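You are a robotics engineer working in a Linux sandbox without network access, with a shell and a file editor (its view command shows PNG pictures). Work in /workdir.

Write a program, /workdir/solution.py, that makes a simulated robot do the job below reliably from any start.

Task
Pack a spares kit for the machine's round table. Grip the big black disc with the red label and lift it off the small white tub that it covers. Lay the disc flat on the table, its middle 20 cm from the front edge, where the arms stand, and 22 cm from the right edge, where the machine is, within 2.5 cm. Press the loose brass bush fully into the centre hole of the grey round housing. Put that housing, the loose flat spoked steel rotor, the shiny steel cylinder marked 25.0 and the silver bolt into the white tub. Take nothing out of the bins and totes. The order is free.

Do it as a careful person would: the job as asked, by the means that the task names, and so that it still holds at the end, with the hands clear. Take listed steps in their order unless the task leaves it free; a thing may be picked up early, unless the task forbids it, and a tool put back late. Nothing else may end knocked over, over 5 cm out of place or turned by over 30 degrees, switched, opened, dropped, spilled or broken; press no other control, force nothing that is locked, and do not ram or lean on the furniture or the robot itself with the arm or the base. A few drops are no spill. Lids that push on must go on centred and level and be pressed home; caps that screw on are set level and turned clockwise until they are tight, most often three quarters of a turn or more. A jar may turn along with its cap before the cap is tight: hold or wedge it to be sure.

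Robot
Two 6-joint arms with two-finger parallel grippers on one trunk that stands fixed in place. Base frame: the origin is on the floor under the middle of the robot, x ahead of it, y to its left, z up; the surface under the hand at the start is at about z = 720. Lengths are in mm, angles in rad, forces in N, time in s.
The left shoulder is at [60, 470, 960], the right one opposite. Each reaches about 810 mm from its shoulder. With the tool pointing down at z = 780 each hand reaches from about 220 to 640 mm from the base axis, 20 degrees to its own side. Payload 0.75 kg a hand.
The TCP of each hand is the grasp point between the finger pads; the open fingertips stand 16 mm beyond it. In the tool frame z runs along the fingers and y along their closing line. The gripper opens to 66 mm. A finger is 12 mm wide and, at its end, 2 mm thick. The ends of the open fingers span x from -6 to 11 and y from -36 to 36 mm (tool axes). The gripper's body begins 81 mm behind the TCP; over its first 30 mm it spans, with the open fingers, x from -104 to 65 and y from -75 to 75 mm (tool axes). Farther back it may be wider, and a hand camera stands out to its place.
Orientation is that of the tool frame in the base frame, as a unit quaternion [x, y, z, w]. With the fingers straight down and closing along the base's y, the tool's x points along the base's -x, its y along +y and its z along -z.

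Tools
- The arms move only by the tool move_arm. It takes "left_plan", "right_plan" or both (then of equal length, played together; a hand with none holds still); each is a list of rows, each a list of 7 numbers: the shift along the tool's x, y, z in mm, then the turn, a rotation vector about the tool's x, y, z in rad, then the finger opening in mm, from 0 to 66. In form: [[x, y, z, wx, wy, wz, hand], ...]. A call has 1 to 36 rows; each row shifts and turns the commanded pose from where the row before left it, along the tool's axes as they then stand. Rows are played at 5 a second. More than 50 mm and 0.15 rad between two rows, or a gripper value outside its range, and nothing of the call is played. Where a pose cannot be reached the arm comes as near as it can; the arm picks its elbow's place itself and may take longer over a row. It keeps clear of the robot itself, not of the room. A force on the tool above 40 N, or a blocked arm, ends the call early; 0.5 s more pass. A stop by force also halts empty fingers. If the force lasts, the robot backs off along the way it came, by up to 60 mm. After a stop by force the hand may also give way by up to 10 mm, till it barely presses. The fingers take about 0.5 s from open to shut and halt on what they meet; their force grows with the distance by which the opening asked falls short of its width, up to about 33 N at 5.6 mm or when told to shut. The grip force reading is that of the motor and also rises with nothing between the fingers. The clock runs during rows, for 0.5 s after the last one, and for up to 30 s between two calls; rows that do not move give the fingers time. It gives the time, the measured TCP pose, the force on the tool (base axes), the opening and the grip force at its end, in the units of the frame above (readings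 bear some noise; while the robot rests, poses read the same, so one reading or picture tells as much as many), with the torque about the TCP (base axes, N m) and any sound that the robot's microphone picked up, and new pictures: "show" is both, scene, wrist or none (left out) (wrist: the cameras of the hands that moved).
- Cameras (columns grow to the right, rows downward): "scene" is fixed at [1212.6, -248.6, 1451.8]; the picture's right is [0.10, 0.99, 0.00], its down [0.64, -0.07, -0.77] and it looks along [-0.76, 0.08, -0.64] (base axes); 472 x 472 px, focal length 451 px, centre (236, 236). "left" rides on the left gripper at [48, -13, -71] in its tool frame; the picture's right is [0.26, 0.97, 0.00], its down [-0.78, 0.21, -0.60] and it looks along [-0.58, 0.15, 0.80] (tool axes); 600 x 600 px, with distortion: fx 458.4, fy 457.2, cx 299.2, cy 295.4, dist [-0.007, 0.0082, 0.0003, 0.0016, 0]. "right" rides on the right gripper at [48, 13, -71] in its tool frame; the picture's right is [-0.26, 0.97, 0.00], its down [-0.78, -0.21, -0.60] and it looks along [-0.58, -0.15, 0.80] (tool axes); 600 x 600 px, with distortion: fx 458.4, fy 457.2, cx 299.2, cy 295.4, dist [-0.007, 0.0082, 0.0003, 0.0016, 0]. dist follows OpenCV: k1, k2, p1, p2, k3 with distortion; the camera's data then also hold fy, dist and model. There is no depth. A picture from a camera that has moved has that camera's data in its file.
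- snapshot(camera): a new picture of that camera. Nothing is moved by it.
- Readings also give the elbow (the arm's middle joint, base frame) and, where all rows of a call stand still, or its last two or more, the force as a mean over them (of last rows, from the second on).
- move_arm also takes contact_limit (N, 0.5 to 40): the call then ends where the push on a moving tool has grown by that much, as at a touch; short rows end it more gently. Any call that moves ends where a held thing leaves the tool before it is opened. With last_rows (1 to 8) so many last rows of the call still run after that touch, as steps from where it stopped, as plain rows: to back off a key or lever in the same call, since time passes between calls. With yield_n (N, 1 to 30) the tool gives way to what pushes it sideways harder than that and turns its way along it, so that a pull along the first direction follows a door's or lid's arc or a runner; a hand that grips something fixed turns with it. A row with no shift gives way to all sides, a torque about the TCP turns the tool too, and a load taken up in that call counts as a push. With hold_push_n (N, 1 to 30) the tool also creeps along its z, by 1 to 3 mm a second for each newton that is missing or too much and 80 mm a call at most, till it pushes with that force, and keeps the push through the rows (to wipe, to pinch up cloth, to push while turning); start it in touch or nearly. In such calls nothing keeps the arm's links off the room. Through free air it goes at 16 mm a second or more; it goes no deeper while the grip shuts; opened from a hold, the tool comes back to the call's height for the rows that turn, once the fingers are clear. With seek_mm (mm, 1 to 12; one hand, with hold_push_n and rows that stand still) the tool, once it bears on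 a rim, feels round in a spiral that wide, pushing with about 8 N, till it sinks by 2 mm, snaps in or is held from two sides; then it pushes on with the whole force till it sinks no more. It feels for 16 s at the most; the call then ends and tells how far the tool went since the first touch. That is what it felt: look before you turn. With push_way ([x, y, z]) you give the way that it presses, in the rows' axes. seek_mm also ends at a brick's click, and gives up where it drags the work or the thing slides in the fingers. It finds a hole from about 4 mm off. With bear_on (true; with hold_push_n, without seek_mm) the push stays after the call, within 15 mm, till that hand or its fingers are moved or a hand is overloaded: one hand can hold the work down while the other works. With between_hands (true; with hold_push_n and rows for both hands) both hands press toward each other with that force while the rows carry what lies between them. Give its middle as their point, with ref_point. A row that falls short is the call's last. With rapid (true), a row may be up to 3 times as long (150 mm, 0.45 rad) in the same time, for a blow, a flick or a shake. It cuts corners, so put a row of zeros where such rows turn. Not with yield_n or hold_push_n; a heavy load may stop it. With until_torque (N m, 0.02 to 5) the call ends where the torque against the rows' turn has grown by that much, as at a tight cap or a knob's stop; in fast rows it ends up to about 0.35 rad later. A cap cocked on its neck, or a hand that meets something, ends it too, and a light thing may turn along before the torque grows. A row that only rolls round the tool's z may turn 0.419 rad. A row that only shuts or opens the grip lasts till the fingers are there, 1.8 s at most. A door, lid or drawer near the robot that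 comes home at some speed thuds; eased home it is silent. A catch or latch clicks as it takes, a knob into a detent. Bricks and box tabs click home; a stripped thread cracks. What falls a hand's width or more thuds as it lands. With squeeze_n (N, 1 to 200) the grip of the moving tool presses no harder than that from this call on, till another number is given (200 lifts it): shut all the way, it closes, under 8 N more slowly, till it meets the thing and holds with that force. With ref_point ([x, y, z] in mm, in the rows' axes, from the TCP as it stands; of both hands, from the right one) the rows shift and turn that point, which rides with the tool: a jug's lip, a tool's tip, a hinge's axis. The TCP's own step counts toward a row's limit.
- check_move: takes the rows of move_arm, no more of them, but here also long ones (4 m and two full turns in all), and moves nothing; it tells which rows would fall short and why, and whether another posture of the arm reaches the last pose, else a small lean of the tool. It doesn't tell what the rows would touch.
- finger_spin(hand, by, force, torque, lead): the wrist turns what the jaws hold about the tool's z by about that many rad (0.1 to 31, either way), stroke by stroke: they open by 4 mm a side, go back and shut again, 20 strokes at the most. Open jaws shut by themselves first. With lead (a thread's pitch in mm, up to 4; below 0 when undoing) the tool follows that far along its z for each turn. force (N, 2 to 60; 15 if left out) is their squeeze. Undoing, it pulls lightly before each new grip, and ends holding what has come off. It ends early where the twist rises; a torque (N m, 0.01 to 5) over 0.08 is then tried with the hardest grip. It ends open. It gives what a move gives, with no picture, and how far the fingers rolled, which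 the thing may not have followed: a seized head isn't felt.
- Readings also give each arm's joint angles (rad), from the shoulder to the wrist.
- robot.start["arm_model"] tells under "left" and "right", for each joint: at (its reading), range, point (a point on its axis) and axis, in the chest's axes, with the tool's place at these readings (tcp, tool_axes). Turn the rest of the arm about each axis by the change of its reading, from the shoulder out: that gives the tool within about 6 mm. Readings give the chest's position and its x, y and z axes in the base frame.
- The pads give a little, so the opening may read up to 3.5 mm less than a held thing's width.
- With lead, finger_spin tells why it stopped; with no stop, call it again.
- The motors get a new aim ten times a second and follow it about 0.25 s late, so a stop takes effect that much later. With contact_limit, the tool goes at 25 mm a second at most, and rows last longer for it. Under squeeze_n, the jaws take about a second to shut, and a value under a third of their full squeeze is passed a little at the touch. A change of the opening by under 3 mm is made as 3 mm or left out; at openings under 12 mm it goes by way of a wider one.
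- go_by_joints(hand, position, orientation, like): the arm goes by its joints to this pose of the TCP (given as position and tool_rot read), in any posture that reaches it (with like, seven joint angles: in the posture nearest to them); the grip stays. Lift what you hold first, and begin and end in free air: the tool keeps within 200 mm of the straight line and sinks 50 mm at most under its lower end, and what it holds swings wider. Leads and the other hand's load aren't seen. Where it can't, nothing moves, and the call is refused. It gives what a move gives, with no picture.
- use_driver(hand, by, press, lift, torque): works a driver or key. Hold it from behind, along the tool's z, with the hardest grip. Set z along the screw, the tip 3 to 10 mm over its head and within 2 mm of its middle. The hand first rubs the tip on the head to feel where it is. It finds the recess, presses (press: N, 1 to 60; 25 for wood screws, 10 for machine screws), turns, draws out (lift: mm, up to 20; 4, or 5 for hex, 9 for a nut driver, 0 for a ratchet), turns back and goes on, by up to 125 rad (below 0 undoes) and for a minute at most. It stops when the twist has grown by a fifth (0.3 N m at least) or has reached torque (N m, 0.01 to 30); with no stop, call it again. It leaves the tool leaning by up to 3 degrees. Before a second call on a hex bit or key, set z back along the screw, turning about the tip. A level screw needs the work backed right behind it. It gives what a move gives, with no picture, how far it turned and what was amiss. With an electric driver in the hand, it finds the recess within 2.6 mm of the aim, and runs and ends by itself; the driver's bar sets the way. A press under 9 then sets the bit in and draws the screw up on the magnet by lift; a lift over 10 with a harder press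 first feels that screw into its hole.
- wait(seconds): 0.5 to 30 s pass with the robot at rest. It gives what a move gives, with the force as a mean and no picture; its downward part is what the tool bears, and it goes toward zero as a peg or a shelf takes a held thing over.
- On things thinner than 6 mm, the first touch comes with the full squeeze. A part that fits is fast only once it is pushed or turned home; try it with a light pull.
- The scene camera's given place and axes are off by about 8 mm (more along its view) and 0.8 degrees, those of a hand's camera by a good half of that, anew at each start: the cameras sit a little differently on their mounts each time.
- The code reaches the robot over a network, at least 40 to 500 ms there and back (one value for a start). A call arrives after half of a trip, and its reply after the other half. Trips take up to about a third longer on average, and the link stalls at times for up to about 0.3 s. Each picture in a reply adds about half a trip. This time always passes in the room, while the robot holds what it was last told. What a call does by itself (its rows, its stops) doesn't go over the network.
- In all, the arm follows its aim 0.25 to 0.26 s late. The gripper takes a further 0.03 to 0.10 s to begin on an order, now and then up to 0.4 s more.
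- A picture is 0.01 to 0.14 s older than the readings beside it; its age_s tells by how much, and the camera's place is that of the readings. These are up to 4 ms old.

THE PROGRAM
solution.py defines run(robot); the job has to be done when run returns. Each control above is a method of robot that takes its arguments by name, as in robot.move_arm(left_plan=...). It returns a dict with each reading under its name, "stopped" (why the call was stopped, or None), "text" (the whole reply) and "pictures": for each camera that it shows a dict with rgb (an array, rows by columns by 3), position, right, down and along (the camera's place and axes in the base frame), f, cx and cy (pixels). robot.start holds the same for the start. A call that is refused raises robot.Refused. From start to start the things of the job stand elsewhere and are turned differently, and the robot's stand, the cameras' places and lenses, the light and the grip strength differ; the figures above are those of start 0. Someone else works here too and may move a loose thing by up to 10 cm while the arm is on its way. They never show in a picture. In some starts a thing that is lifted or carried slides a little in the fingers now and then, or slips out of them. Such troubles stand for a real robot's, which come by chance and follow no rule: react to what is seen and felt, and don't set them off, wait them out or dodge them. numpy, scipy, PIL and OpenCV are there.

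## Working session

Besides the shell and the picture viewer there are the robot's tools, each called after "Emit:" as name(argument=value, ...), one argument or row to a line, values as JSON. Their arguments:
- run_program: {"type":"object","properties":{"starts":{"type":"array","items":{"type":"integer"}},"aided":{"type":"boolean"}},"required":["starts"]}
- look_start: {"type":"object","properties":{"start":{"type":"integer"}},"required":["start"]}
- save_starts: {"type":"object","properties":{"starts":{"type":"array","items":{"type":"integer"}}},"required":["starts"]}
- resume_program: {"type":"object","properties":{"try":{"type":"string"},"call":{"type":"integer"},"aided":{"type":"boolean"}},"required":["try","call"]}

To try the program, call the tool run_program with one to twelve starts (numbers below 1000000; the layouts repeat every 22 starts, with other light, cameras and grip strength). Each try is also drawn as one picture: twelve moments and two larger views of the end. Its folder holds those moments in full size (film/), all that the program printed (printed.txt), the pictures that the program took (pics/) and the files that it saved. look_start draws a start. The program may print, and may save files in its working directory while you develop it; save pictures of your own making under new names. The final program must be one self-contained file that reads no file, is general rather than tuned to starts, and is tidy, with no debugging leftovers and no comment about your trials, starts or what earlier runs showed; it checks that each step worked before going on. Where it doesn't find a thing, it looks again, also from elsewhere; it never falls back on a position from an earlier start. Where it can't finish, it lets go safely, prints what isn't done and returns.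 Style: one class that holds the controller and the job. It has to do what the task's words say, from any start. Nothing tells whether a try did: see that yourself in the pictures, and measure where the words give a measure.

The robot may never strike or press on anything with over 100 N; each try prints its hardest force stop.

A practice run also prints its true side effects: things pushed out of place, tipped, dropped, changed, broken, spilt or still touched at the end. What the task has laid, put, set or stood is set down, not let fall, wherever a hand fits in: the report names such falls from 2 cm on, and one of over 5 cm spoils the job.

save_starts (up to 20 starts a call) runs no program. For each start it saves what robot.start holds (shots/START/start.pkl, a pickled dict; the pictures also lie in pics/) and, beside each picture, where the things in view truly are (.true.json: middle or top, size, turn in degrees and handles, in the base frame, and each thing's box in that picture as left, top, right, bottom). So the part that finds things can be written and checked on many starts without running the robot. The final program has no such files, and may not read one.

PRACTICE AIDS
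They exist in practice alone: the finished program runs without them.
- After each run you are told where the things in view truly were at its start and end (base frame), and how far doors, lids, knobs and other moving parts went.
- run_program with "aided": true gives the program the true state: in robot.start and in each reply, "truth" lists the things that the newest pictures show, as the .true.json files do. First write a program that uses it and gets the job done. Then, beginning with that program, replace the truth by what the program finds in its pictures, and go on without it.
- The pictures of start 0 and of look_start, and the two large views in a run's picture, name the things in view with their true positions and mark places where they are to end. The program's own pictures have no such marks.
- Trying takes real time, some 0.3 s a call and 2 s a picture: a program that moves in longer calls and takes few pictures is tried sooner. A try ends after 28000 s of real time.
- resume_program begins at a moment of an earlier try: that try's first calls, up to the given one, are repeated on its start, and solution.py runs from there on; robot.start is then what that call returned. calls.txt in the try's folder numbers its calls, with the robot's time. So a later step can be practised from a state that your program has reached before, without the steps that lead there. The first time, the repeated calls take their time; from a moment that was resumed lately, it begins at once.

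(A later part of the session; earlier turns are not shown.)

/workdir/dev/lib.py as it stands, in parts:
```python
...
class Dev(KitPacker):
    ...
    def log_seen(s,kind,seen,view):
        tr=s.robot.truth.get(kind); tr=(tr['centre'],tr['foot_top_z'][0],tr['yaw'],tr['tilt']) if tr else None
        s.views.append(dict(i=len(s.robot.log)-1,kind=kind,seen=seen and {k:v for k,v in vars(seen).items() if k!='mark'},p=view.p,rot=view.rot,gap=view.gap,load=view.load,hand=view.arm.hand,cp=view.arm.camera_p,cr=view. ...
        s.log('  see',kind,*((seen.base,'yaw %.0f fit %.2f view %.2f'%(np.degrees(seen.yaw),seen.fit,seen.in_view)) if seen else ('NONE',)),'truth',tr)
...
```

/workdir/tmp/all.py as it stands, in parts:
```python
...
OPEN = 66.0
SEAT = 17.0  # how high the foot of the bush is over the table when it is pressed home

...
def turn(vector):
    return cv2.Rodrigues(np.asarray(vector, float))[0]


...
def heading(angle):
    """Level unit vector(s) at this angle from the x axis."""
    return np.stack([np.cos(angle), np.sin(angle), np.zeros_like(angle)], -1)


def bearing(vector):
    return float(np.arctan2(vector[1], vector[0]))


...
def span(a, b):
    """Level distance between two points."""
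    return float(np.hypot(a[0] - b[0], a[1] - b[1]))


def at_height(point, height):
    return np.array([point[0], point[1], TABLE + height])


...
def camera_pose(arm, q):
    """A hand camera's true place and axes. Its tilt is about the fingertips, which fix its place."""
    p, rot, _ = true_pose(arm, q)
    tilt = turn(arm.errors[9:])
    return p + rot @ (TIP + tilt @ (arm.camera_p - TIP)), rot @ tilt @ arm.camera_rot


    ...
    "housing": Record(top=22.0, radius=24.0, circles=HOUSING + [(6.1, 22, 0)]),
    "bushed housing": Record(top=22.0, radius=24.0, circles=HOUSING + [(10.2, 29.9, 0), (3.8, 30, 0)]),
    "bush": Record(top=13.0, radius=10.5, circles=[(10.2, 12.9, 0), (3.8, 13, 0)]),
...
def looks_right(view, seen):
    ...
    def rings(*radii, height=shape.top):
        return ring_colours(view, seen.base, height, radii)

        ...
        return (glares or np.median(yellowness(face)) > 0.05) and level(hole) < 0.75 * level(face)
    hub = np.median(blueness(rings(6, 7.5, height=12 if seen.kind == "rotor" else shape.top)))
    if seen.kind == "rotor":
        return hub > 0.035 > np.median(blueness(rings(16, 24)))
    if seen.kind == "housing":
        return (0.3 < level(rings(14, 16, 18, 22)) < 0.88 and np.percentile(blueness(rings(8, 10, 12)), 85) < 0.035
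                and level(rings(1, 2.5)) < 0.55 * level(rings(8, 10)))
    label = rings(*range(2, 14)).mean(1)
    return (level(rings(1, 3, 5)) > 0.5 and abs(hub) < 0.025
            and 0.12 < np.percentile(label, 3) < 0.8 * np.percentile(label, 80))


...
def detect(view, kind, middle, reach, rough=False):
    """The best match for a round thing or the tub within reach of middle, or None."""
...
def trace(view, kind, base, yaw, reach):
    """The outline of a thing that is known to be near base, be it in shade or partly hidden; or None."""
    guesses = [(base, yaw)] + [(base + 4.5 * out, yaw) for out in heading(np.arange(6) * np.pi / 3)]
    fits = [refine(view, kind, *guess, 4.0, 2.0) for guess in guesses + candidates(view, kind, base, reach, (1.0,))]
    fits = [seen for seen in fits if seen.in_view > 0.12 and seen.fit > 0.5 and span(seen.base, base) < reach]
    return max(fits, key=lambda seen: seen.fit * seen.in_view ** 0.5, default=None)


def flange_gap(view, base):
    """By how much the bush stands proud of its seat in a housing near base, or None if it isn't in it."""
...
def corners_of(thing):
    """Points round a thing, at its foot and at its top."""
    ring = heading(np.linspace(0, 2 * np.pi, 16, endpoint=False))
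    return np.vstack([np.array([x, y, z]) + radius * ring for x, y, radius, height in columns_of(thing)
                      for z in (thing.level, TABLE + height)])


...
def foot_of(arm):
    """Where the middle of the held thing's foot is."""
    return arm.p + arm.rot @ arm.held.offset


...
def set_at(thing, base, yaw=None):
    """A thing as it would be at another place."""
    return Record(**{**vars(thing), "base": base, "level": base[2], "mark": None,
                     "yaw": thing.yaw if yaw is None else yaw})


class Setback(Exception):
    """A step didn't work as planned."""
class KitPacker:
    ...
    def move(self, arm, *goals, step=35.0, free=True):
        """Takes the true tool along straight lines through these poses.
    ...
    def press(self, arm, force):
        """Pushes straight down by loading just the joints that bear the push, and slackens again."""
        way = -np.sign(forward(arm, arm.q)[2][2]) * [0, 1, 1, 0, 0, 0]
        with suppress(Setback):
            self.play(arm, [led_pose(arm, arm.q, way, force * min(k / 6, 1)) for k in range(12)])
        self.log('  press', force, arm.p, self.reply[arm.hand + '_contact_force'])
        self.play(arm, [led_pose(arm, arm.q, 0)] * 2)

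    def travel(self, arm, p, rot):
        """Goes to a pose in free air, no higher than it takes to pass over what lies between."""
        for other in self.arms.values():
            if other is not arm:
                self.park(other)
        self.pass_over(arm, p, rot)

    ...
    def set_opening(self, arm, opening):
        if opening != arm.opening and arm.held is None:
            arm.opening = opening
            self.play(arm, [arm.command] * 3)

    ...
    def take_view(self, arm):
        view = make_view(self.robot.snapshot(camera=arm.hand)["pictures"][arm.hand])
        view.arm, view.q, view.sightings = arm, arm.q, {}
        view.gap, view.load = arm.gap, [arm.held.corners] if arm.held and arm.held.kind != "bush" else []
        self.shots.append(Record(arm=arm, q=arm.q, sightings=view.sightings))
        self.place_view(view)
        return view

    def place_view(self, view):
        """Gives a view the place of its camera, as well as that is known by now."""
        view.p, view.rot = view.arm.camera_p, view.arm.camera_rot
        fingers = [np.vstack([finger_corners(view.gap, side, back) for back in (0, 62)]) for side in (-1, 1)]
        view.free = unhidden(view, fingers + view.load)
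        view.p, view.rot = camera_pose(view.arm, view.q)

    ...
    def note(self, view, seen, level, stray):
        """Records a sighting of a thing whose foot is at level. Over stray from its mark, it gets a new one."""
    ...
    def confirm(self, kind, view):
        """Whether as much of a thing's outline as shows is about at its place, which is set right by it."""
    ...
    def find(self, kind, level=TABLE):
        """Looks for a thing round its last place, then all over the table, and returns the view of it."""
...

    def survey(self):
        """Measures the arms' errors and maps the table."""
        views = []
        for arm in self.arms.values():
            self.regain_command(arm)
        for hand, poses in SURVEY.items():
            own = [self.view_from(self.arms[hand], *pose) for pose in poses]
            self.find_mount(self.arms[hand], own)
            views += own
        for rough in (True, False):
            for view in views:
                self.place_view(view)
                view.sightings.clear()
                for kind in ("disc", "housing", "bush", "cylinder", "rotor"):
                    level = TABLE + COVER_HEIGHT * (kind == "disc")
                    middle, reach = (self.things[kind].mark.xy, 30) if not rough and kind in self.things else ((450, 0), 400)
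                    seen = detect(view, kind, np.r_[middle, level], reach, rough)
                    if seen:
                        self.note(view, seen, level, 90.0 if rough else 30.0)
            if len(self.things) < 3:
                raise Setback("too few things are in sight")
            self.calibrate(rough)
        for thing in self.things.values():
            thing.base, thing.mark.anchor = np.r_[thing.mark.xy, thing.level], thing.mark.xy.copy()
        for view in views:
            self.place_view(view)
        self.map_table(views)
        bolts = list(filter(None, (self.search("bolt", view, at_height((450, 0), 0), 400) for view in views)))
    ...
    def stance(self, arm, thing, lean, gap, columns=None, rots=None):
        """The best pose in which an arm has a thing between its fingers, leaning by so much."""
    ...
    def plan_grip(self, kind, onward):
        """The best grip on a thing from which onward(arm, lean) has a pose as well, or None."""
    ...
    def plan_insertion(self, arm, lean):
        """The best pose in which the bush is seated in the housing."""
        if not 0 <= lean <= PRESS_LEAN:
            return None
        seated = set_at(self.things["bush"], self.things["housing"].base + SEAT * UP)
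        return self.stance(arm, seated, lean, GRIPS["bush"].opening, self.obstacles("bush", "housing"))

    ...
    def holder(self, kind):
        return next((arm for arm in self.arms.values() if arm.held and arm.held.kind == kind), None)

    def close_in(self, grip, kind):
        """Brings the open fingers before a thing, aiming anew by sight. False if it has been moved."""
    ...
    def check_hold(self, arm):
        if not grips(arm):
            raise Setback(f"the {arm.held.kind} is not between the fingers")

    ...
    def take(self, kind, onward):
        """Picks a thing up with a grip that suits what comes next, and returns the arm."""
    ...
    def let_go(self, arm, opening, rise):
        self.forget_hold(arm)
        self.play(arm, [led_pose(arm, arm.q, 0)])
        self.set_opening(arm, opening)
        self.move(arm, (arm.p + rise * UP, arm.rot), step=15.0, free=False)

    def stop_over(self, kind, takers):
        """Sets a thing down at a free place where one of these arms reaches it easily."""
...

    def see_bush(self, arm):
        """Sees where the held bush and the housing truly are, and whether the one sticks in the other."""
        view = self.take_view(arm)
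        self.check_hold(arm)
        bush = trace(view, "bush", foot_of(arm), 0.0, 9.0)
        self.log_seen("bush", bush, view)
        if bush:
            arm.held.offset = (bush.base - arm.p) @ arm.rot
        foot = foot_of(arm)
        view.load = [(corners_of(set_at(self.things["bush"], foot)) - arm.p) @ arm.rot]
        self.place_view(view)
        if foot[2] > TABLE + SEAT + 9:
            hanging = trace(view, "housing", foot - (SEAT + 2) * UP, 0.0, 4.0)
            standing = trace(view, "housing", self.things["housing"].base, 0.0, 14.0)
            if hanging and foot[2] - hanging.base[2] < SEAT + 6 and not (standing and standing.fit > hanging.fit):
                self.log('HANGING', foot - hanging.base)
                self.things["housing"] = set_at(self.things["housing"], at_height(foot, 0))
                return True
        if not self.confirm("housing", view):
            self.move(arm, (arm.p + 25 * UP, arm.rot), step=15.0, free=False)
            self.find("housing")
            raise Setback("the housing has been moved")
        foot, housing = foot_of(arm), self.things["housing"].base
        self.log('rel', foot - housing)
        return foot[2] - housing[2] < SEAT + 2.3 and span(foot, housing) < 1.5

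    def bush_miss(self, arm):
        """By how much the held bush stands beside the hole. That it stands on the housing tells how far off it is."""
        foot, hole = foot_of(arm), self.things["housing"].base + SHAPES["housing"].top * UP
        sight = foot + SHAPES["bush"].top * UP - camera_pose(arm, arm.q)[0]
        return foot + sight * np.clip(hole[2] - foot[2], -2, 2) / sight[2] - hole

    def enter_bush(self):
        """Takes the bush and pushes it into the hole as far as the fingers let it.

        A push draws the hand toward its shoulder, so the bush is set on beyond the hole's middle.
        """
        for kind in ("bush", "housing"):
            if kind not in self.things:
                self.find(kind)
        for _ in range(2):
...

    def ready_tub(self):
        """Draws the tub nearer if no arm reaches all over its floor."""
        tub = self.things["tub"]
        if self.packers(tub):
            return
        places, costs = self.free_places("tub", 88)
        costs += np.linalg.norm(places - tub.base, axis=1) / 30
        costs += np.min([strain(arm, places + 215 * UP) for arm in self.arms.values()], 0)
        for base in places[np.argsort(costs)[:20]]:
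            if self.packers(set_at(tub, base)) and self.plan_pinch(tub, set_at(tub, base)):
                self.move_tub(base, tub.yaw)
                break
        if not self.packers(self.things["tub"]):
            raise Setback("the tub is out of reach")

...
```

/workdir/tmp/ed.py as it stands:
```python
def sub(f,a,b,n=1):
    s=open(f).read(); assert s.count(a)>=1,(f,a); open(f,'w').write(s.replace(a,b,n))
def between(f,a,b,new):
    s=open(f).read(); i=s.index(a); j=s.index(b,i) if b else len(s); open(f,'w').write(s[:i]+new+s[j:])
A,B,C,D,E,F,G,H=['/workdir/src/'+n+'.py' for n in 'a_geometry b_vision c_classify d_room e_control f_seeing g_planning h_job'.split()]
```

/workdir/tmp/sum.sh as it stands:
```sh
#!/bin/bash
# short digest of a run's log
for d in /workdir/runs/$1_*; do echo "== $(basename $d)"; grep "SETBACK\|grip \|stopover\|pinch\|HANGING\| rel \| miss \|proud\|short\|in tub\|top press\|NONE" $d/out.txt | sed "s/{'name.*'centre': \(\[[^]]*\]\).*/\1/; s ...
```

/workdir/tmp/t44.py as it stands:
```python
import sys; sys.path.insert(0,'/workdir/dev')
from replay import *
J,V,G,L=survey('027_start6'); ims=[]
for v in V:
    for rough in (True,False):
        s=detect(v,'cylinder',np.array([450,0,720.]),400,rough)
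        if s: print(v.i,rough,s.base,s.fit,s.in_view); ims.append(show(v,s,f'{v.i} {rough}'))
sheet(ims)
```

View /workdir/tmp/a.png

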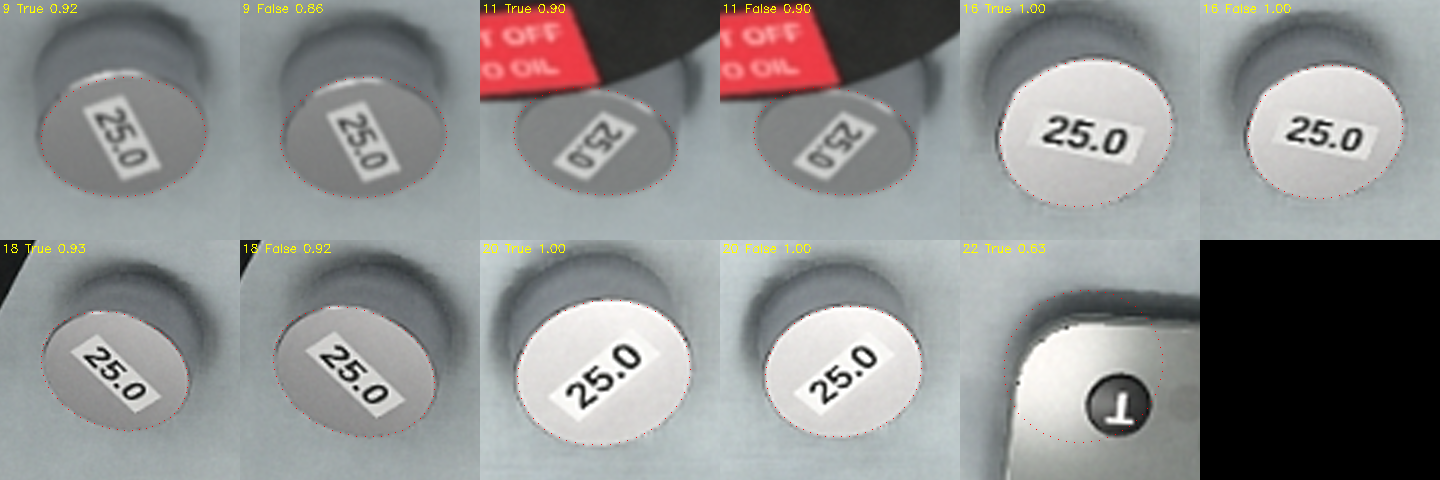

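```bash
cd /workdir; grep -h "see cylinder \[" runs/02[4-7]*/out.txt | sed 's/.*fit \([0-9.]*\) view \([0-9.]*\).*/\1/' | sort | head -5 | tr '\n' ' '; cat > tmp/e2.py <<'E'
import sys; sys.path.insert(0,'/workdir/tmp')
from ed import *
sub(A,'SEAT = 17.0 ','SEAT = 16.0 ')
sub(B,'(10.2, 29.9, 0), (3.8, 30, 0)','(10.2, 28.9, 0), (3.8, 29, 0)')
sub(C,'return (level(rings(1, 3, 5)) > 0.5 and abs(hub) < 0.025','return (seen.fit > 0.68 and level(rings(1, 3, 5)) > 0.5 and abs(hub) < 0.025')
sub(C,'key=lambda seen: seen.fit * seen.in_view ** 0.5, default=None)','key=lambda seen: seen.fit * seen.in_view ** 0.5 - span(seen.base, base) / 55, default=None)')
between(F,'''                view.sightings.clear()
''','''            if len(self.things) < 3:''','''                view.sightings.clear()
            for kind in ("disc", "housing", "bush", "cylinder", "rotor"):
                self.gather(kind, views, rough)
''')
sub(F,'''    def survey(self):''','''    def gather(self, kind, views, rough):
        """Records the sightings of a thing at the place on which most of these views agree."""
        level, stray = TABLE + COVER_HEIGHT * (kind == "disc"), 90.0 if rough else 30.0
        middle, reach = (self.things[kind].mark.xy, 30) if not rough and kind in self.things else ((450, 0), 400)
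        found = [(view, seen) for view in views if (seen := detect(view, kind, np.r_[middle, level], reach, rough))]
        groups = [[(view, other) for view, other in found if span(other.base, seen.base) < 90] for _, seen in found]
        for view, seen in max(groups, key=lambda group: sum(seen.fit for _, seen in group), default=[]):
            self.note(view, seen, level, stray)

    def survey(self):''')
between(H,'    def see_bush(','    def ready_tub(','''    def see_bush(self, arm):
        """Sees where the held bush and the housing truly are, and whether the one sticks in the other."""
        view = self.take_view(arm)
        self.check_hold(arm)
        bush = trace(view, "bush", foot_of(arm), 0.0, 9.0)
        self.log_seen("bush", bush, view)
        if bush:
            arm.held.offset = (bush.base - arm.p) @ arm.rot
        foot = foot_of(arm)
        view.load = [(corners_of(set_at(self.things["bush"], foot)) - arm.p) @ arm.rot]
        self.place_view(view)
        if foot[2] > TABLE + SEAT + 12:
            hanging = trace(view, "housing", foot - (SEAT + 3) * UP, 0.0, 5.0)
            standing = trace(view, "housing", self.things["housing"].base, 0.0, 14.0)
            if hanging and foot[2] - hanging.base[2] < SEAT + 8 and not (standing and standing.fit > hanging.fit):
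                self.log('HANGING', foot - hanging.base)
                self.things["housing"] = set_at(self.things["housing"], at_height(foot, 0))
                return True
        if not self.confirm("housing", view):
            self.move(arm, (arm.p + 25 * UP, arm.rot), step=15.0, free=False)
            self.find("housing")
            raise Setback("the housing has been moved")
        foot, housing = foot_of(arm), self.things["housing"].base
        self.log('rel', foot - housing)
        return foot[2] - housing[2] < SEAT + 3.3 and span(foot, housing) < 1.5

    def move_bush(self, arm, rot, height, step):
        """Takes the bush's foot so high over the hole, and a little beyond it, since a push draws the hand in."""
        base = self.things["housing"].base
        foot = base + 0.7 * heading(bearing(base - arm.shoulder)) + (SHAPES["housing"].top + height) * UP
        self.move(arm, (foot - rot @ arm.held.offset, rot), step=step, free=height > 5)

    def centre_bush(self, arm, rot):
        """Sets the bush lightly on the housing until it stands on the hole.

        That it stands there tells how far it is from the camera, better than its size does.
        """
        for _ in range(6):
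            self.move_bush(arm, rot, 0.0, 3.0)
            self.press(arm, 5.0)
            if self.see_bush(arm):
                return
            foot, hole = foot_of(arm), self.things["housing"].base + SHAPES["housing"].top * UP
            sight = foot + SHAPES["bush"].top * UP - camera_pose(arm, arm.q)[0]
            foot += sight * np.clip(hole[2] - 0.5 - foot[2], -3, 3) / sight[2]
            arm.held.offset = (foot - arm.p) @ arm.rot
            self.log('miss', (foot - hole) @ turn(bearing(hole - arm.shoulder) * UP))
            if span(foot, hole) < 1.2:
                return
            self.move_bush(arm, rot, 10.0, 12.0)

    def enter_bush(self):
        """Takes the bush and pushes it into the hole as far as the fingers let it."""
        for kind in ("bush", "housing"):
            if kind not in self.things:
                self.find(kind)
        for _ in range(2):
            if not self.holder("bush") and not self.plan_grip("bush", self.plan_insertion):
                takers = [arm for arm in self.arms.values()
                          if self.stance(arm, self.things["bush"], LEANS[2], GRIPS["bush"].opening)]
                self.stop_over("housing" if takers else "bush", takers or self.arms.values())
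        arm = self.take("bush", self.plan_insertion)
        pose = self.plan_insertion(arm, arm.held.lean)
        if pose:
            self.travel(arm, pose.p + 45 * UP, pose.rot)
            self.see_bush(arm)
            self.move_bush(arm, pose.rot, 11.0, 12.0)
            self.see_bush(arm)
            self.centre_bush(arm, pose.rot)
        if not (pose and self.push_bush(arm, pose.rot)):
            self.stop_over("bush", self.arms.values())
            raise Setback("the bush doesn't enter the hole")
        self.let_go(arm, GRIPS["bush"].width + 2.5, 16.0)
        del self.things["bush"]
        self.things["bushed housing"] = Record(**{**vars(self.things.pop("housing")), "kind": "bushed housing"})
        self.presser = pose

    def push_bush(self, arm, rot):
        """Whether a push makes the bush stick in the hole: it is seen to have sunk, or it lifts the housing."""
        self.press(arm, 16.0)
        if self.see_bush(arm):
            return True
        self.move_bush(arm, rot, 11.0, 12.0)
        if not self.see_bush(arm):
            return False
        self.move_bush(arm, rot, -2.0, 3.0)
        self.press(arm, 10.0)
        return True

    def press_bush(self):
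        """Presses the bush home with the fingertips, and sees whether its flange lies on the housing."""
        kind = "bushed housing"
        if self.presser is None:
            self.enter_bush()
        else:
            self.find(kind)
            self.close_in(self.presser, kind)
        arm, rot = self.presser.arm, self.presser.rot
        for force, allowed in ((26.0, 0.6), (31.0, 0.6), (31.0, 1.6)):
            p = self.things[kind].base + (SEAT + SHAPES["bush"].top + 1) * UP - rot @ (TIP + [3, 0, 0])
            self.set_opening(arm, 12.0)
            self.move(arm, (p + 10 * UP, rot), (p, rot), step=5.0, free=False)
            self.press(arm, force)
            self.log('top press', arm.p - p)
            if arm.gap > 15:
                self.set_opening(arm, GRIPS["bush"].width + 2.5)
            self.move(arm, (p + 25 * UP, rot), step=15.0, free=False)
            self.set_opening(arm, OPEN)
            view = self.take_view(arm)
            self.confirm(kind, view)
            proud = flange_gap(view, self.things[kind].base)
            self.log('proud', proud, self.robot.truth.get('bush', {}).get('foot_top_z'))
            if proud is not None and proud < allowed:
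                return
        raise Setback("the bush is not seen to be home")

''')
E
python3 tmp/e2.py; python3 --version; python3 tmp/t44.py | tail -2; python3 dev/replay.py 027_start6 2>&1 | head -12
```

```text
0.69 0.71 0.81 0.81 0.83 Python 3.13.15
20 True [535.1 108.4 712.4] 1.0 1.0
20 False [534.7 109.1 713.6] 1.0 1.0
5 r z1115 
7 r z1117 
9 r z1056 disc [ 7.4 -0.1] dz -1.9 | hous [6.5 0.5] dz 1.3 | bush [6.9 0.3] dz 4.8 | cyli [7.2 0.7] dz 8.4
11 r z1034 disc [6.8 0.3] dz -1.9 | hous [5.9 1.2] dz -3.2 | bush [6.6 0.7] dz 4.4 | cyli [7.1 1.5] dz 7.1
13 r z933 
16 l z1106 disc [5.9 0.3] dz -1.5 | hous [5.7 0.7] dz 2.7 | bush [5.8 0.7] dz -8.5 | cyli [6.  0.8] dz -9.4 | roto [5.7 0.7] dz -1.8
18 l z1027 hous [7.2 0.1] dz 2.2 | bush [7.8 0.3] dz -7.0 | cyli [9.2 0.2] dz -0.5
20 l z1064 disc [ 8.8 -1.5] dz 0.8 | hous [ 7.3 -0. ] dz 1.2 | bush [7.9 0. ] dz -1.7 | cyli [ 8.5 -0.1] dz -5.8 | roto [7.4 0.6] dz -0.5
22 l z1125 roto [4.2 1.4] dz 6.3
[-0.1  0.4 -1.   1.  -0.8  1. ] [0.  5.5 2.4] [ 0.  -0.3 -0. ] [ 48.7 -12.6 -74.3]
[-0.   0.6 -1.5  0.6 -0.5 -0.5] [-0.  -5.5  1. ] [-0.2  0.2 -0. ] [ 39.4  11.6 -65.6]
26 r z906 
```

Emit:
run_program(
  starts=[10,11,12,14,16,6],
  aided=true,
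)

```text
start 10: the program ran to its end; ended at 585 s after 262 calls; force stops 0; side effects: none; picture: runs/028_start10/film.png
truly, at the start (base frame, mm): disc middle [558.0, -50.0, 773.0], turned -90.0 degrees; stores table top [420.0, -100.0, 720.0], turned -90.0 degrees; tall housing middle [377.0, -24.0, 735.0], turned 167.0 degrees; rotor middle [477.0, 234.0, 726.0], turned 170.0 degrees; weighing tub middle [558.0, -50.0, 750.0], turned -90.0 degrees; setting master middle [512.0, 115.0, 732.0], turned -44.0 degrees; bolt middle [441.0, -112.0, 729.0], turned 85.0 degrees; brass bush middle [448.0, 110.0, 726.0], turned -90.0 degrees; parts scale tare button middle [412.0, 375.0, 739.0], slid to -0.0 (shut 0.0, open 2.0)
truly, at the end (base frame, mm): disc middle [425.0, -326.0, 748.0], turned -143.0 degrees; stores table top [420.0, -100.0, 720.0], turned -90.0 degrees; tall housing middle [584.0, -57.0, 739.0], turned 111.0 degrees; rotor middle [540.0, -54.0, 755.0], turned 74.0 degrees; weighing tub middle [559.0, -55.0, 750.0], turned -91.0 degrees; setting master middle [536.0, -52.0, 736.0], turned -129.0 degrees; bolt middle [578.0, -18.0, 733.0], turned 0.0 degrees; parts scale tare button middle [412.0, 375.0, 739.0], slid to -0.0 (shut 0.0, open 2.0); parts scale middle [498.0, 430.0, 729.0], turned -90.0 degrees
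truly, parts that move: parts scale tare button slides from 0 (shut) to 2 (open) mm: -0 at the start, -0 to -0 on the way, -0 at the end
Setback: the bush doesn't enter the hole
The kit is packed.

start 11: the program ran to its end; ended at 419 s after 186 calls; force stops 0; side effects: none; picture: runs/028_start11/film.png
truly, at the start (base frame, mm): disc middle [490.0, -127.0, 773.0], turned -90.0 degrees; tall housing middle [355.0, -24.0, 735.0], turned -179.0 degrees; rotor middle [357.0, 189.0, 726.0], turned 91.0 degrees; weighing tub middle [490.0, -127.0, 750.0], turned -90.0 degrees; setting master middle [500.0, 200.0, 732.0], turned -89.0 degrees; bolt middle [350.0, -171.0, 729.0], turned 166.0 degrees; brass bush middle [380.0, 33.0, 726.0], turned -90.0 degrees; parts scale tare button middle [344.0, 298.0, 739.0], slid to -0.0 (shut 0.0, open 2.0)
truly, at the end (base frame, mm): disc middle [473.0, -329.0, 748.0], turned -110.0 degrees; stores table top [470.0, -100.0, 720.0], turned -90.0 degrees; tall housing middle [504.0, -142.0, 739.0], turned 120.0 degrees; rotor middle [461.0, -136.0, 755.0], turned 14.0 degrees; weighing tub middle [480.0, -138.0, 750.0], turned -91.0 degrees; setting master middle [457.0, -134.0, 736.0], turned 151.0 degrees; bolt middle [490.0, -100.0, 733.0], turned 178.0 degrees; parts scale tare button middle [344.0, 298.0, 739.0], slid to -0.0 (shut 0.0, open 2.0); parts scale middle [430.0, 353.0, 729.0], turned -90.0 degrees; brass bush middle [504.0, -142.0, 747.0], turned -136.0 degrees
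truly, parts that move: parts scale tare button slides from 0 (shut) to 2 (open) mm: -0 at the start, -0 to -0 on the way, -0 at the end
The kit is packed.

start 12: the program ran to its end; ended at 1777 s after 639 calls; force stops 0; side effects: weigh tub was pushed out of place; weigh tub is still touched; picture: runs/028_start12/film.png
truly, at the start (base frame, mm): disc middle [497.0, 0.0, 773.0], turned -90.0 degrees; tall housing middle [341.0, 95.0, 735.0], turned -174.0 degrees; rotor middle [394.0, 282.0, 726.0], turned 105.0 degrees; weighing tub middle [497.0, 0.0, 750.0], turned -90.0 degrees; setting master middle [456.0, 152.0, 732.0], turned -1.0 degrees; bolt middle [393.0, -125.0, 729.0], turned 36.0 degrees; brass bush middle [387.0, 160.0, 726.0], turned -90.0 degrees; parts scale tare button middle [351.0, 425.0, 739.0], slid to -0.0 (shut 0.0, open 2.0); parts scale middle [437.0, 480.0, 729.0], turned -90.0 degrees
truly, at the end (base frame, mm): disc middle [522.0, -279.0, 748.0], turned -144.0 degrees; stores table top [520.0, -50.0, 720.0], turned -90.0 degrees; tall housing middle [350.0, 192.0, 735.0], turned -137.0 degrees; rotor middle [394.0, 282.0, 726.0], turned 105.0 degrees; weighing tub middle [289.0, -408.0, 1005.0], turned -169.0 degrees; setting master middle [456.0, 152.0, 732.0], turned -1.0 degrees; bolt middle [314.0, -436.0, 975.0], turned 6.0 degrees; parts scale tare button middle [351.0, 425.0, 739.0], slid to -0.0 (shut 0.0, open 2.0); parts scale middle [437.0, 480.0, 729.0], turned -90.0 degrees; brass bush middle [350.0, 192.0, 743.0], turned -61.0 degrees; batch card middle [420.0, 740.0, 720.0], turned -90.0 degrees
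truly, parts that move: parts scale tare button slides from 0 (shut) to 2 (open) mm: -0 at the start, -0 to -0 on the way, -0 at the end
Setback: the tub is nowhere to be seen
Setback: no hand gets at the bolt
Setback: no hand gets at the bolt
Setback: no hand gets at the bolt
Setback: no hand gets at the bolt
Setback: no hand gets at the bolt
Setback: no hand gets at the bolt
Setback: no hand gets at the cylinder
Setback: no hand gets at the cylinder
Setback: no hand gets at the cylinder
Setback: no hand gets at the cylinder
Setback: no hand gets at the cylinder
Setback: no hand gets at the cylinder
Setback: no hand gets at the cylinder
Setback: something is in the way of the right hand
Setback: something is in the way of the right hand
Setback: something is in the way of the right hand
Setback: something is in the way of the right hand
Setback: no hand gets at the bushed housing
Setback: no hand gets at the bushed housing
Setback: no hand gets at the bushed housing
Setback: no hand gets at the rotor
Setback: no hand gets at the rotor
Setback: no hand gets at the rotor
Setback: no hand gets at the rotor
Setback: no hand gets at the rotor
Setback: no hand gets at the rotor
Setback: no hand gets at the rotor
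Setback: the tub is nowhere to be seen
Setback: the tub is nowhere to be seen
Setback: the tub is nowhere to be seen
Setback: the tub is nowhere to be seen
Setback: the tub is nowhere to be seen
Setback: the tub is nowhere to be seen
Setback: the tub is nowhere to be seen
Setback: the disc is nowhere to be seen
Setback: the disc is nowhere to be seen
Setback: the disc is nowhere to be seen
Setback: the disc is nowhere to be seen
Setback: the disc is nowhere to be seen
Setback: the disc is nowhere to be seen
Setback: the disc is nowhere to be seen
Not done: packing the bolt, packing the cylinder, packing the bushed housing, packing the rotor, putting the tub back, checking the disc

start 14: the program ran to its end; ended at 699 s after 292 calls; force stops 0; side effects: none; picture: runs/028_start14/film.png
truly, at the start (base frame, mm): disc middle [494.0, 0.0, 773.0], turned -90.0 degrees; stores table top [320.0, -50.0, 720.0], turned -90.0 degrees; tall housing middle [272.0, 138.0, 735.0], turned -44.0 degrees; rotor middle [354.0, 278.0, 726.0], turned 41.0 degrees; weighing tub middle [494.0, 0.0, 750.0], turned -90.0 degrees; setting master middle [483.0, 218.0, 732.0], turned -142.0 degrees; bolt middle [273.0, 0.0, 729.0], turned 126.0 degrees; parts scale tare button middle [348.0, 425.0, 739.0], slid to -0.0 (shut 0.0, open 2.0); brass bush middle [384.0, 160.0, 726.0], turned -90.0 degrees; parts scale middle [434.0, 480.0, 729.0], turned -90.0 degrees; machine cleaner bottle trigger middle [800.0, 439.0, 900.0], turned to -0.0 degrees (shut 0.0, open 20.0)
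truly, at the end (base frame, mm): disc middle [313.0, -278.0, 748.0], turned -143.0 degrees; stores table top [320.0, -50.0, 720.0], turned -90.0 degrees; tall housing middle [492.0, 23.0, 739.0], turned -63.0 degrees; rotor middle [495.0, -19.0, 758.0], turned 36.0 degrees; weighing tub middle [494.0, -1.0, 750.0], turned -89.0 degrees; bolt middle [530.0, 11.0, 733.0], turned 91.0 degrees; parts scale tare button middle [348.0, 425.0, 739.0], slid to -0.0 (shut 0.0, open 2.0); parts scale middle [434.0, 480.0, 729.0], turned -90.0 degrees; ink pad middle [440.0, 690.0, 728.0], turned -90.0 degrees; batch card middle [220.0, 740.0, 720.0], turned -90.0 degrees
truly, parts that move: parts scale tare button slides from 0 (shut) to 2 (open) mm: -0 at the start, -0 to -0 on the way, -0 at the end; machine cleaner bottle trigger turns from 0 (shut) to 20 (open) degrees: -0 at the start, -0 to -0 on the way, -0 at the end
Setback: something is in the way of the right hand
Setback: no hand gets at the cylinder
The kit is packed.

start 16: the program ran to its end; ended at 340 s after 151 calls; force stops 0; side effects: none; picture: runs/028_start16/film.png
truly, at the start (base frame, mm): disc middle [478.0, -50.0, 773.0], turned -90.0 degrees; stores table top [520.0, -100.0, 720.0], turned -90.0 degrees; tall housing middle [348.0, 28.0, 735.0], turned 3.0 degrees; rotor middle [400.0, 282.0, 726.0], turned -13.0 degrees; weighing tub middle [478.0, -50.0, 750.0], turned -90.0 degrees; setting master middle [537.0, 151.0, 732.0], turned -132.0 degrees; bolt middle [336.0, -190.0, 729.0], turned -88.0 degrees; brass bush middle [368.0, 110.0, 726.0], turned -90.0 degrees; parts scale tare button middle [332.0, 375.0, 739.0], slid to -0.0 (shut 0.0, open 2.0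); parts scale middle [418.0, 430.0, 729.0], turned -90.0 degrees
truly, at the end (base frame, mm): disc middle [517.0, -330.0, 748.0], turned -119.0 degrees; stores table top [520.0, -100.0, 720.0], turned -90.0 degrees; tall housing middle [503.0, -51.0, 739.0], turned -54.0 degrees; rotor middle [400.0, 282.0, 726.0], turned -13.0 degrees; weighing tub middle [479.0, -50.0, 750.0], turned -89.0 degrees; setting master middle [537.0, 151.0, 732.0], turned -132.0 degrees; bolt middle [496.0, -13.0, 733.0], turned -179.0 degrees; parts scale middle [418.0, 430.0, 729.0], turned -90.0 degrees; batch card middle [420.0, 690.0, 720.0], turned -90.0 degrees
truly, parts that move: parts scale tare button slides from 0 (shut) to 2 (open) mm: -0 at the start, -0 to -0 on the way, -0 at the end
Setback: no hand gets at the cylinder
Setback: no hand gets at the cylinder
Setback: no hand gets at the cylinder
Setback: no hand gets at the cylinder
Setback: no hand gets at the cylinder
Setback: no hand gets at the cylinder
Setback: no hand gets at the cylinder
Setback: no hand gets at the rotor
Setback: no hand gets at the rotor
Setback: no hand gets at the rotor
Setback: no hand gets at the rotor
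Setback: no hand gets at the rotor
Setback: no hand gets at the rotor
Setback: no hand gets at the rotor
Not done: packing the cylinder, packing the rotor

start 6: the program ran to its end; ended at 579 s after 253 calls; force stops 0; side effects: none; picture: runs/028_start6/film.png
truly, at the start (base frame, mm): disc middle [559.0, -50.0, 773.0], turned -90.0 degrees; stores table top [470.0, -100.0, 720.0], turned -90.0 degrees; tall housing middle [368.0, 76.0, 735.0], turned 104.0 degrees; rotor middle [426.0, 279.0, 726.0], turned -140.0 degrees; weighing tub middle [559.0, -50.0, 750.0], turned -90.0 degrees; setting master middle [524.0, 113.0, 732.0], turned 61.0 degrees; bolt middle [436.0, -28.0, 729.0], turned -54.0 degrees; brass bush middle [449.0, 110.0, 726.0], turned -90.0 degrees
truly, at the end (base frame, mm): disc middle [468.0, -329.0, 748.0], turned -143.0 degrees; stores table top [470.0, -100.0, 720.0], turned -90.0 degrees; tall housing middle [580.0, -53.0, 739.0], turned 42.0 degrees; rotor middle [538.0, -52.0, 755.0], turned 158.0 degrees; weighing tub middle [558.0, -50.0, 750.0], turned -90.0 degrees; setting master middle [534.0, -43.0, 736.0], turned -20.0 degrees; parts scale tare button middle [413.0, 375.0, 739.0], slid to -0.0 (shut 0.0, open 2.0); parts scale middle [499.0, 430.0, 729.0], turned -90.0 degrees
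truly, parts that move: parts scale tare button slides from 0 (shut) to 2 (open) mm: -0 at the start, -0 to -0 on the way, -0 at the end
Setback: the left arm was stopped in row 7 (left hand): the held thing left the tool; the commanded pose is now the measured one
Setback: the right arm was stopped in row 21 (right hand): the held thing left the tool; the commanded pose is now the measured one
The kit is packed.
```

```bash
cd /workdir; bash tmp/sum.sh 028 | sed 's/\(SETBACK no hand gets at the [a-z]*\);\(\[[0-9]*\] SETBACK no hand[a-z ]*;\)*/\1 xN;/g' | cut -c1-2300
```

```text
== 028_start10
[22] grip disc right lean 32.0 yaw 39.75 cost 9.02 draw [ -15.2 -119. 0. ] [];[44] grip bush left lean 10.0 yaw -42.61;[57] rel [-1. 1.1 58. ];[59] rel [ 1.4 -1. 33.9];[63] rel [ 0.2 -0.3 23.6];[63] miss [ 2. 0.4 -0.5];[68] rel [ 1.3 -0.3 23.1];[68] miss [ 2.2 1.3 -0.5];[73] rel [-0.5 -0.4 23.2];[73] miss [ 1.3 -0.3 -0.5];[78] rel [ 1.3 -1.7 25. ];[78] miss [ 4.4 0.7 -0. ];[83] rel [ 1.4 -0.4 23.6];[83] miss [ 2.7 1.3 -0.5];[88] rel [-0.8 0.8 21.1];[88] miss [-1.4 -0.3 -0.5];[92] rel [-1.4 3.1 22.3];[94] rel [ 2. -1.4 35.3];[94] stopover bush [435. 105. 720.];[99] SETBACK the bush doesn't enter the hole;[100] grip bush left lean 10.0 yaw -44.2;[110] rel [-0.3 0.2 61.3];[112] rel [ 1.5 -0. 31.9];[116] rel [ 0.1 0.2 22.7];[116] miss [ 0.9 0.4 -0.5];[119] rel [-1.3 1. 18.7];[121] HANGING [-0.4 1.3 17.9];[131] top press [-0.9 2.4 0.4];[134] proud 0.29 [736.0, 749.0];[134] grip bolt right lean 10.0 yaw 84.15;[150] short 2.54;[156] in tub bolt [12.5 34.8 3.6] 0.68;[156] grip cylinder left lean 15.0 yaw -38.03;[165] stopover cylinder [300. 15. 720.];[170] grip cylinder right lean 10.0 yaw 63.38;[186] short 6.62;[192] in tub cylinder [-22.3 3.6 1. ] 0.81;[192] grip bushed housing right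 lean 10.0 yaw 54.65;[204] short 2.81;[210] in tub bushed housing [24.4 -2.4 5.2] 0.75;[210] grip rotor left lean 5.0 yaw -30.16;[219] stopover rotor [315. 0. 720.];[224] grip rotor right lean 10.0 yaw 61.33;[237] short 1.52;[243] in tub rotor [-18.1 1.2 26. ] 0.88;[243] pinch right 32.0 -1.79 [ 551.8 -163.1 719.9] -> [561.3 -53.7 720. ];
== 028_start11
[22] grip disc right lean 10.0 yaw 37.5 cost 0.95 draw [-15.9 -12.2 0. ] [];[43] grip bush left lean 10.0 yaw -68.48;[55] rel [ 1.4 -0.3 59.5];[57] rel [ 0. -1.1 33.6];[61] rel [ 0.5 -0.5 20.3];[61] miss [-0.3 -0.1 -0.5];[64] rel [ 0.3 -0.5 16.8];[71] top press [0.1 1.7 1.2];[74] proud 0.02 [736.0, 749.0];[74] grip bolt right lean 0.0 yaw -11.29;[89] short 2.46;[95] in tub bolt [ 8.1 33.9 3.6] 0.72;[95] grip cylinder left lean 5.0 yaw -31.56;[104] stopover cylinder [315. 30. 720.];[109] grip cylinder right lean 10.0 yaw 92.84;[122] short -0.53;[128] in tub cylinder [-22.7 1.7 1.6] 0.92;[128] grip bushed housing right lean 10.0 yaw 55.77;[141] short -0.1;[147] in tub bushed housing [24.2 -3.7 3.2] 0.76;[147] grip rotor left lean 10.0 yaw -42.25;[156] stopover rotor [345. -15. 720.];[162] grip rotor right lean 5.0 yaw 57.86;[175] short -0.15;[181] in tub rotor None None;[181] see rotor NONE;
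== 028_start12
[22] grip disc right lean 26.0 yaw 47.39 cost 9.39 draw [-54.2 -58.9 0. ] ['bolt'];[22] grip bolt right lean 0.0 yaw 37.83;[32] stopover bolt [ 375. -210. 720.];[37] grip disc right lean 26.0 yaw 47.39 cost 6.39 draw [-54.2 -58.9 0. ] [];[57] grip bush left lean 0.0 yaw -44.09;[69] rel [-0.8 1.3 59.9];[71] rel [ 1. -1.4 33.6];[75] rel [ 0. -0.2 20. ];[75] miss [-0.7 -0.3 -0.5];[78] rel [-1.2 1. 19.8];[80] HANGING [-1.2 1. 19.9];[90] top press [-0.8 0.2 0.5];[93] proud 1.32 [737.0, 750.0];[97] top press [-0.1 -0.1 -0.5];[100] proud 0.02 [736.0, 749.0];[100] grip bolt right lean 5.0 yaw 42.41;[114] short 2.27;[120] see tub NONE;[122] see tub NONE;[124] see tub NONE;[127] see tub NONE;[129] see tub NONE;[131] see tub NONE;[133] see tub NONE;[136] see tub NONE;[138] see tub NONE;[140] see tub NONE;[142] see tub NONE;[142] SETBACK the tub is nowhere to be seen;[143] SETBACK no hand gets at the bolt xN;[154] grip bushed housing right lean 26.0 yaw 64.24;[156] see bushed housing NONE;[162] see bushed housing NONE;[172] SETBACK something is in the way of the right hand;[173] grip bushed housing right lean 26.0 yaw 64.27;[175] see bushed housing NONE;[178] grip bushed housing right lean 32.0 yaw 65.24;[181] see bushed housing NONE;[187] see bushed housing NONE;[197] SETBACK something is in the way of the right hand;[198] grip bushed housing right lean 32.0 yaw 65.28;[200] see bushed housing NONE;[203] grip bushed housing right lean 38.0 yaw 65.89;[206] see bushed housing NONE;[212] see bushed housing NONE;[222] SETBACK something is in the way of the right hand;[223] grip bushed housing right lean 38.0 yaw 65.91;[225] see bushed housing NONE;[228] grip bushed housing right lean 38.0 yaw 66.42;[231] see bushed housing NONE;[237] see bushed housing NONE;[247] SETBACK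 something is in the way of the right hand;[248] grip bushed housing right lean 38.0 yaw 66.3;[250] see bushed housing NONE;[253] SETBACK no hand gets at the bushed housing;[254] SETBACK no hand gets at the bushed housing;[255] SETBACK no hand gets at the bushed housing;[255] SETBACK no hand gets at the rotor xN;[261] pinch right 26.0 90.58 [437.4 -58.5 720. ] -> [491. -1.5 720. ];[265] see tub NONE;[268] see tub NONE;[270] see tub NONE;[272] see tub NONE;[275] see tub NONE;[277] see tub NONE;[279] see tub NON
== 028_start14
[22] grip disc right lean 26.0 yaw 46.78 cost 6.33 draw [-54.8 -58.3 0. ] [];[44] grip bush left lean 0.0 yaw -44.12;[58] rel [-0.3 -0.1 56.8];[60] rel [ 0.7 -2.6 32.8];[64] rel [-1.4 1. 20.5];[64] miss [-2. -0.9 -0.5];[69] rel [-3.4 2.8 21.5];[69] miss [-4.2 -1.4 -0.5];[74] rel [-0.5 1. 20.7];[74] miss [-1.5 -0.1 -0.5];[79] rel [ 0.5 -0.1 19.1];[82] see bush NONE;[82] rel [ 2.7 -2.3 14.9];[84] see bush NONE;[84] HANGING [ 2.6 -2.5 16. ];[94] top press [ 0.5 -1.1 0.3];[97] proud None [735.0, 757.0];[101] top press [-2.1 0.3 0.1];[104] proud 1.22 [737.0, 750.0];[108] top press [-1.8 2.1 -0.9];[111] proud 0.16 [736.0, 749.0];[111] grip bolt right lean 10.0 yaw 126.65;[119] SETBACK something is in the way of the right hand;[120] grip bolt right lean 5.0 yaw 127.44;[134] short 0.41;[140] in tub bolt None None;[140] see bolt NONE;[140] grip cylinder left lean 5.0 yaw -31.35;[150] stopover cylinder [300. 0. 720.];[156] grip cylinder right lean 5.0 yaw 62.84;[161] see cylinder NONE;[163] SETBACK no hand gets at the cylinder xN;[164] grip cylinder left lean 5.0 yaw -52.47;[174] stopover cylinder [300. 0. 720.];[179] grip cylinder right lean 5.0 yaw 63.0;[195] short 7.34;[201] in tub cylinder [-23.1 -4.1 0.9] 1.0;[201] grip bushed housing left lean 0.0 yaw -12.84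;[210] stopover bushed housing [300. 0. 720.];[217] grip bushed housing right lean 10.0 yaw 63.02;[230] short -0.04;[236] in tub bushed housing [23.4 3.1 4.7] 0.71;[236] grip rotor left lean 5.0 yaw -33.1;[245] stopover rotor [300. 0. 720.];[252] grip rotor right lean 5.0 yaw 62.98;[266] short 1.77;[272] in tub rotor [-18.2 -0.5 33.6] 0.84;[272] pinch right 26.0 90.53 [441.4 -64.4 719.8] -> [494.5 -7.7 720. ];
== 028_start16
[22] grip disc right lean 20.0 yaw 45.84 cost 2.82 draw [-27.9 -28.7 0. ] [];[45] grip bush left lean 0.0 yaw -50.11;[57] rel [-0.1 0.2 59.1];[59] rel [ 0.5 -0.5 32.5];[63] rel [ 0.2 -0.4 20.8];[63] miss [ 0.1 -0.2 -0.5];[66] rel [-0.1 -0.2 17.8];[73] top press [0.3 0.1 0.5];[76] proud 0.44 [736.0, 749.0];[76] grip bolt right lean 5.0 yaw 91.42;[80] see bolt NONE;[95] short 0.64;[101] in tub bolt [13.8 32.1 3.5] 0.72;[101] SETBACK no hand gets at the cylinder xN;[107] grip bushed housing right lean 10.0 yaw 61.44;[120] short 0.18;[126] in tub bushed housing [22.7 -3.1 5.6] 0.82;[126] SETBACK no hand gets at the rotor xN;[132] pinch right 10.0 2.32 [448.9 -77.9 719.9] -> [472.3 -45.8 720. ];
== 028_start6
[22] grip disc right lean 32.0 yaw 39.64 cost 8.56 draw [-41.6 -90.9 0. ] [];[44] grip bush left lean 5.0 yaw -42.42;[57] rel [-0.8 0.2 60.6];[59] rel [ 0.9 -0.6 34.2];[63] rel [ 1.1 -1.2 24.6];[63] miss [ 3.6 0.6 -0.4];[68] rel [-0.8 0.6 22.5];[68] miss [-0.4 -0.1 -0.5];[71] rel [-0.9 0.7 19. ];[78] top press [ 0.3 5.1 -0.7];[81] proud -0.0 [736.0, 749.0];[81] grip bolt right lean 5.0 yaw 127.65;[85] grip bolt right lean 5.0 yaw 119.62;[98] short 2.94;[104] in tub bolt None None;[104] see bolt NONE;[104] grip cylinder left lean 15.0 yaw -37.28;[113] stopover cylinder [345. -15. 720.];[118] grip cylinder right lean 10.0 yaw 57.85;[132] short 8.43;[138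] in tub cylinder [-21.9 4.3 0.9] 0.92;[138] grip bushed housing left lean 10.0 yaw -51.44;[147] stopover bushed housing [345. -15. 720.];[149] SETBACK the left arm was stopped in row 7 (left hand): the held thing left the tool;[155] grip bushed housing right lean 10.0 yaw 58.93;[170] short 3.86;[176] in tub bushed housing [24.2 -3.9 3.2] 0.75;[176] grip rotor left lean 10.0 yaw -27.31;[186] stopover rotor [345. -15. 720.];[191] grip rotor right lean 10.0 yaw 57.88;[203] SETBACK the right arm was stopped in row 21 (right hand): the held thing left the tool;[209] in tub rotor None None;[211] see rotor NONE;[213] grip rotor right lean 10.0 yaw -16.92;[228] short -0.21;[234] in tub rotor [-18. -3.1 27.2] 0.86;[234] pinch right 32.0 -0.76 [ 530.1 -143.5 719.9] -> [565.9 -51.1 720. ];
```

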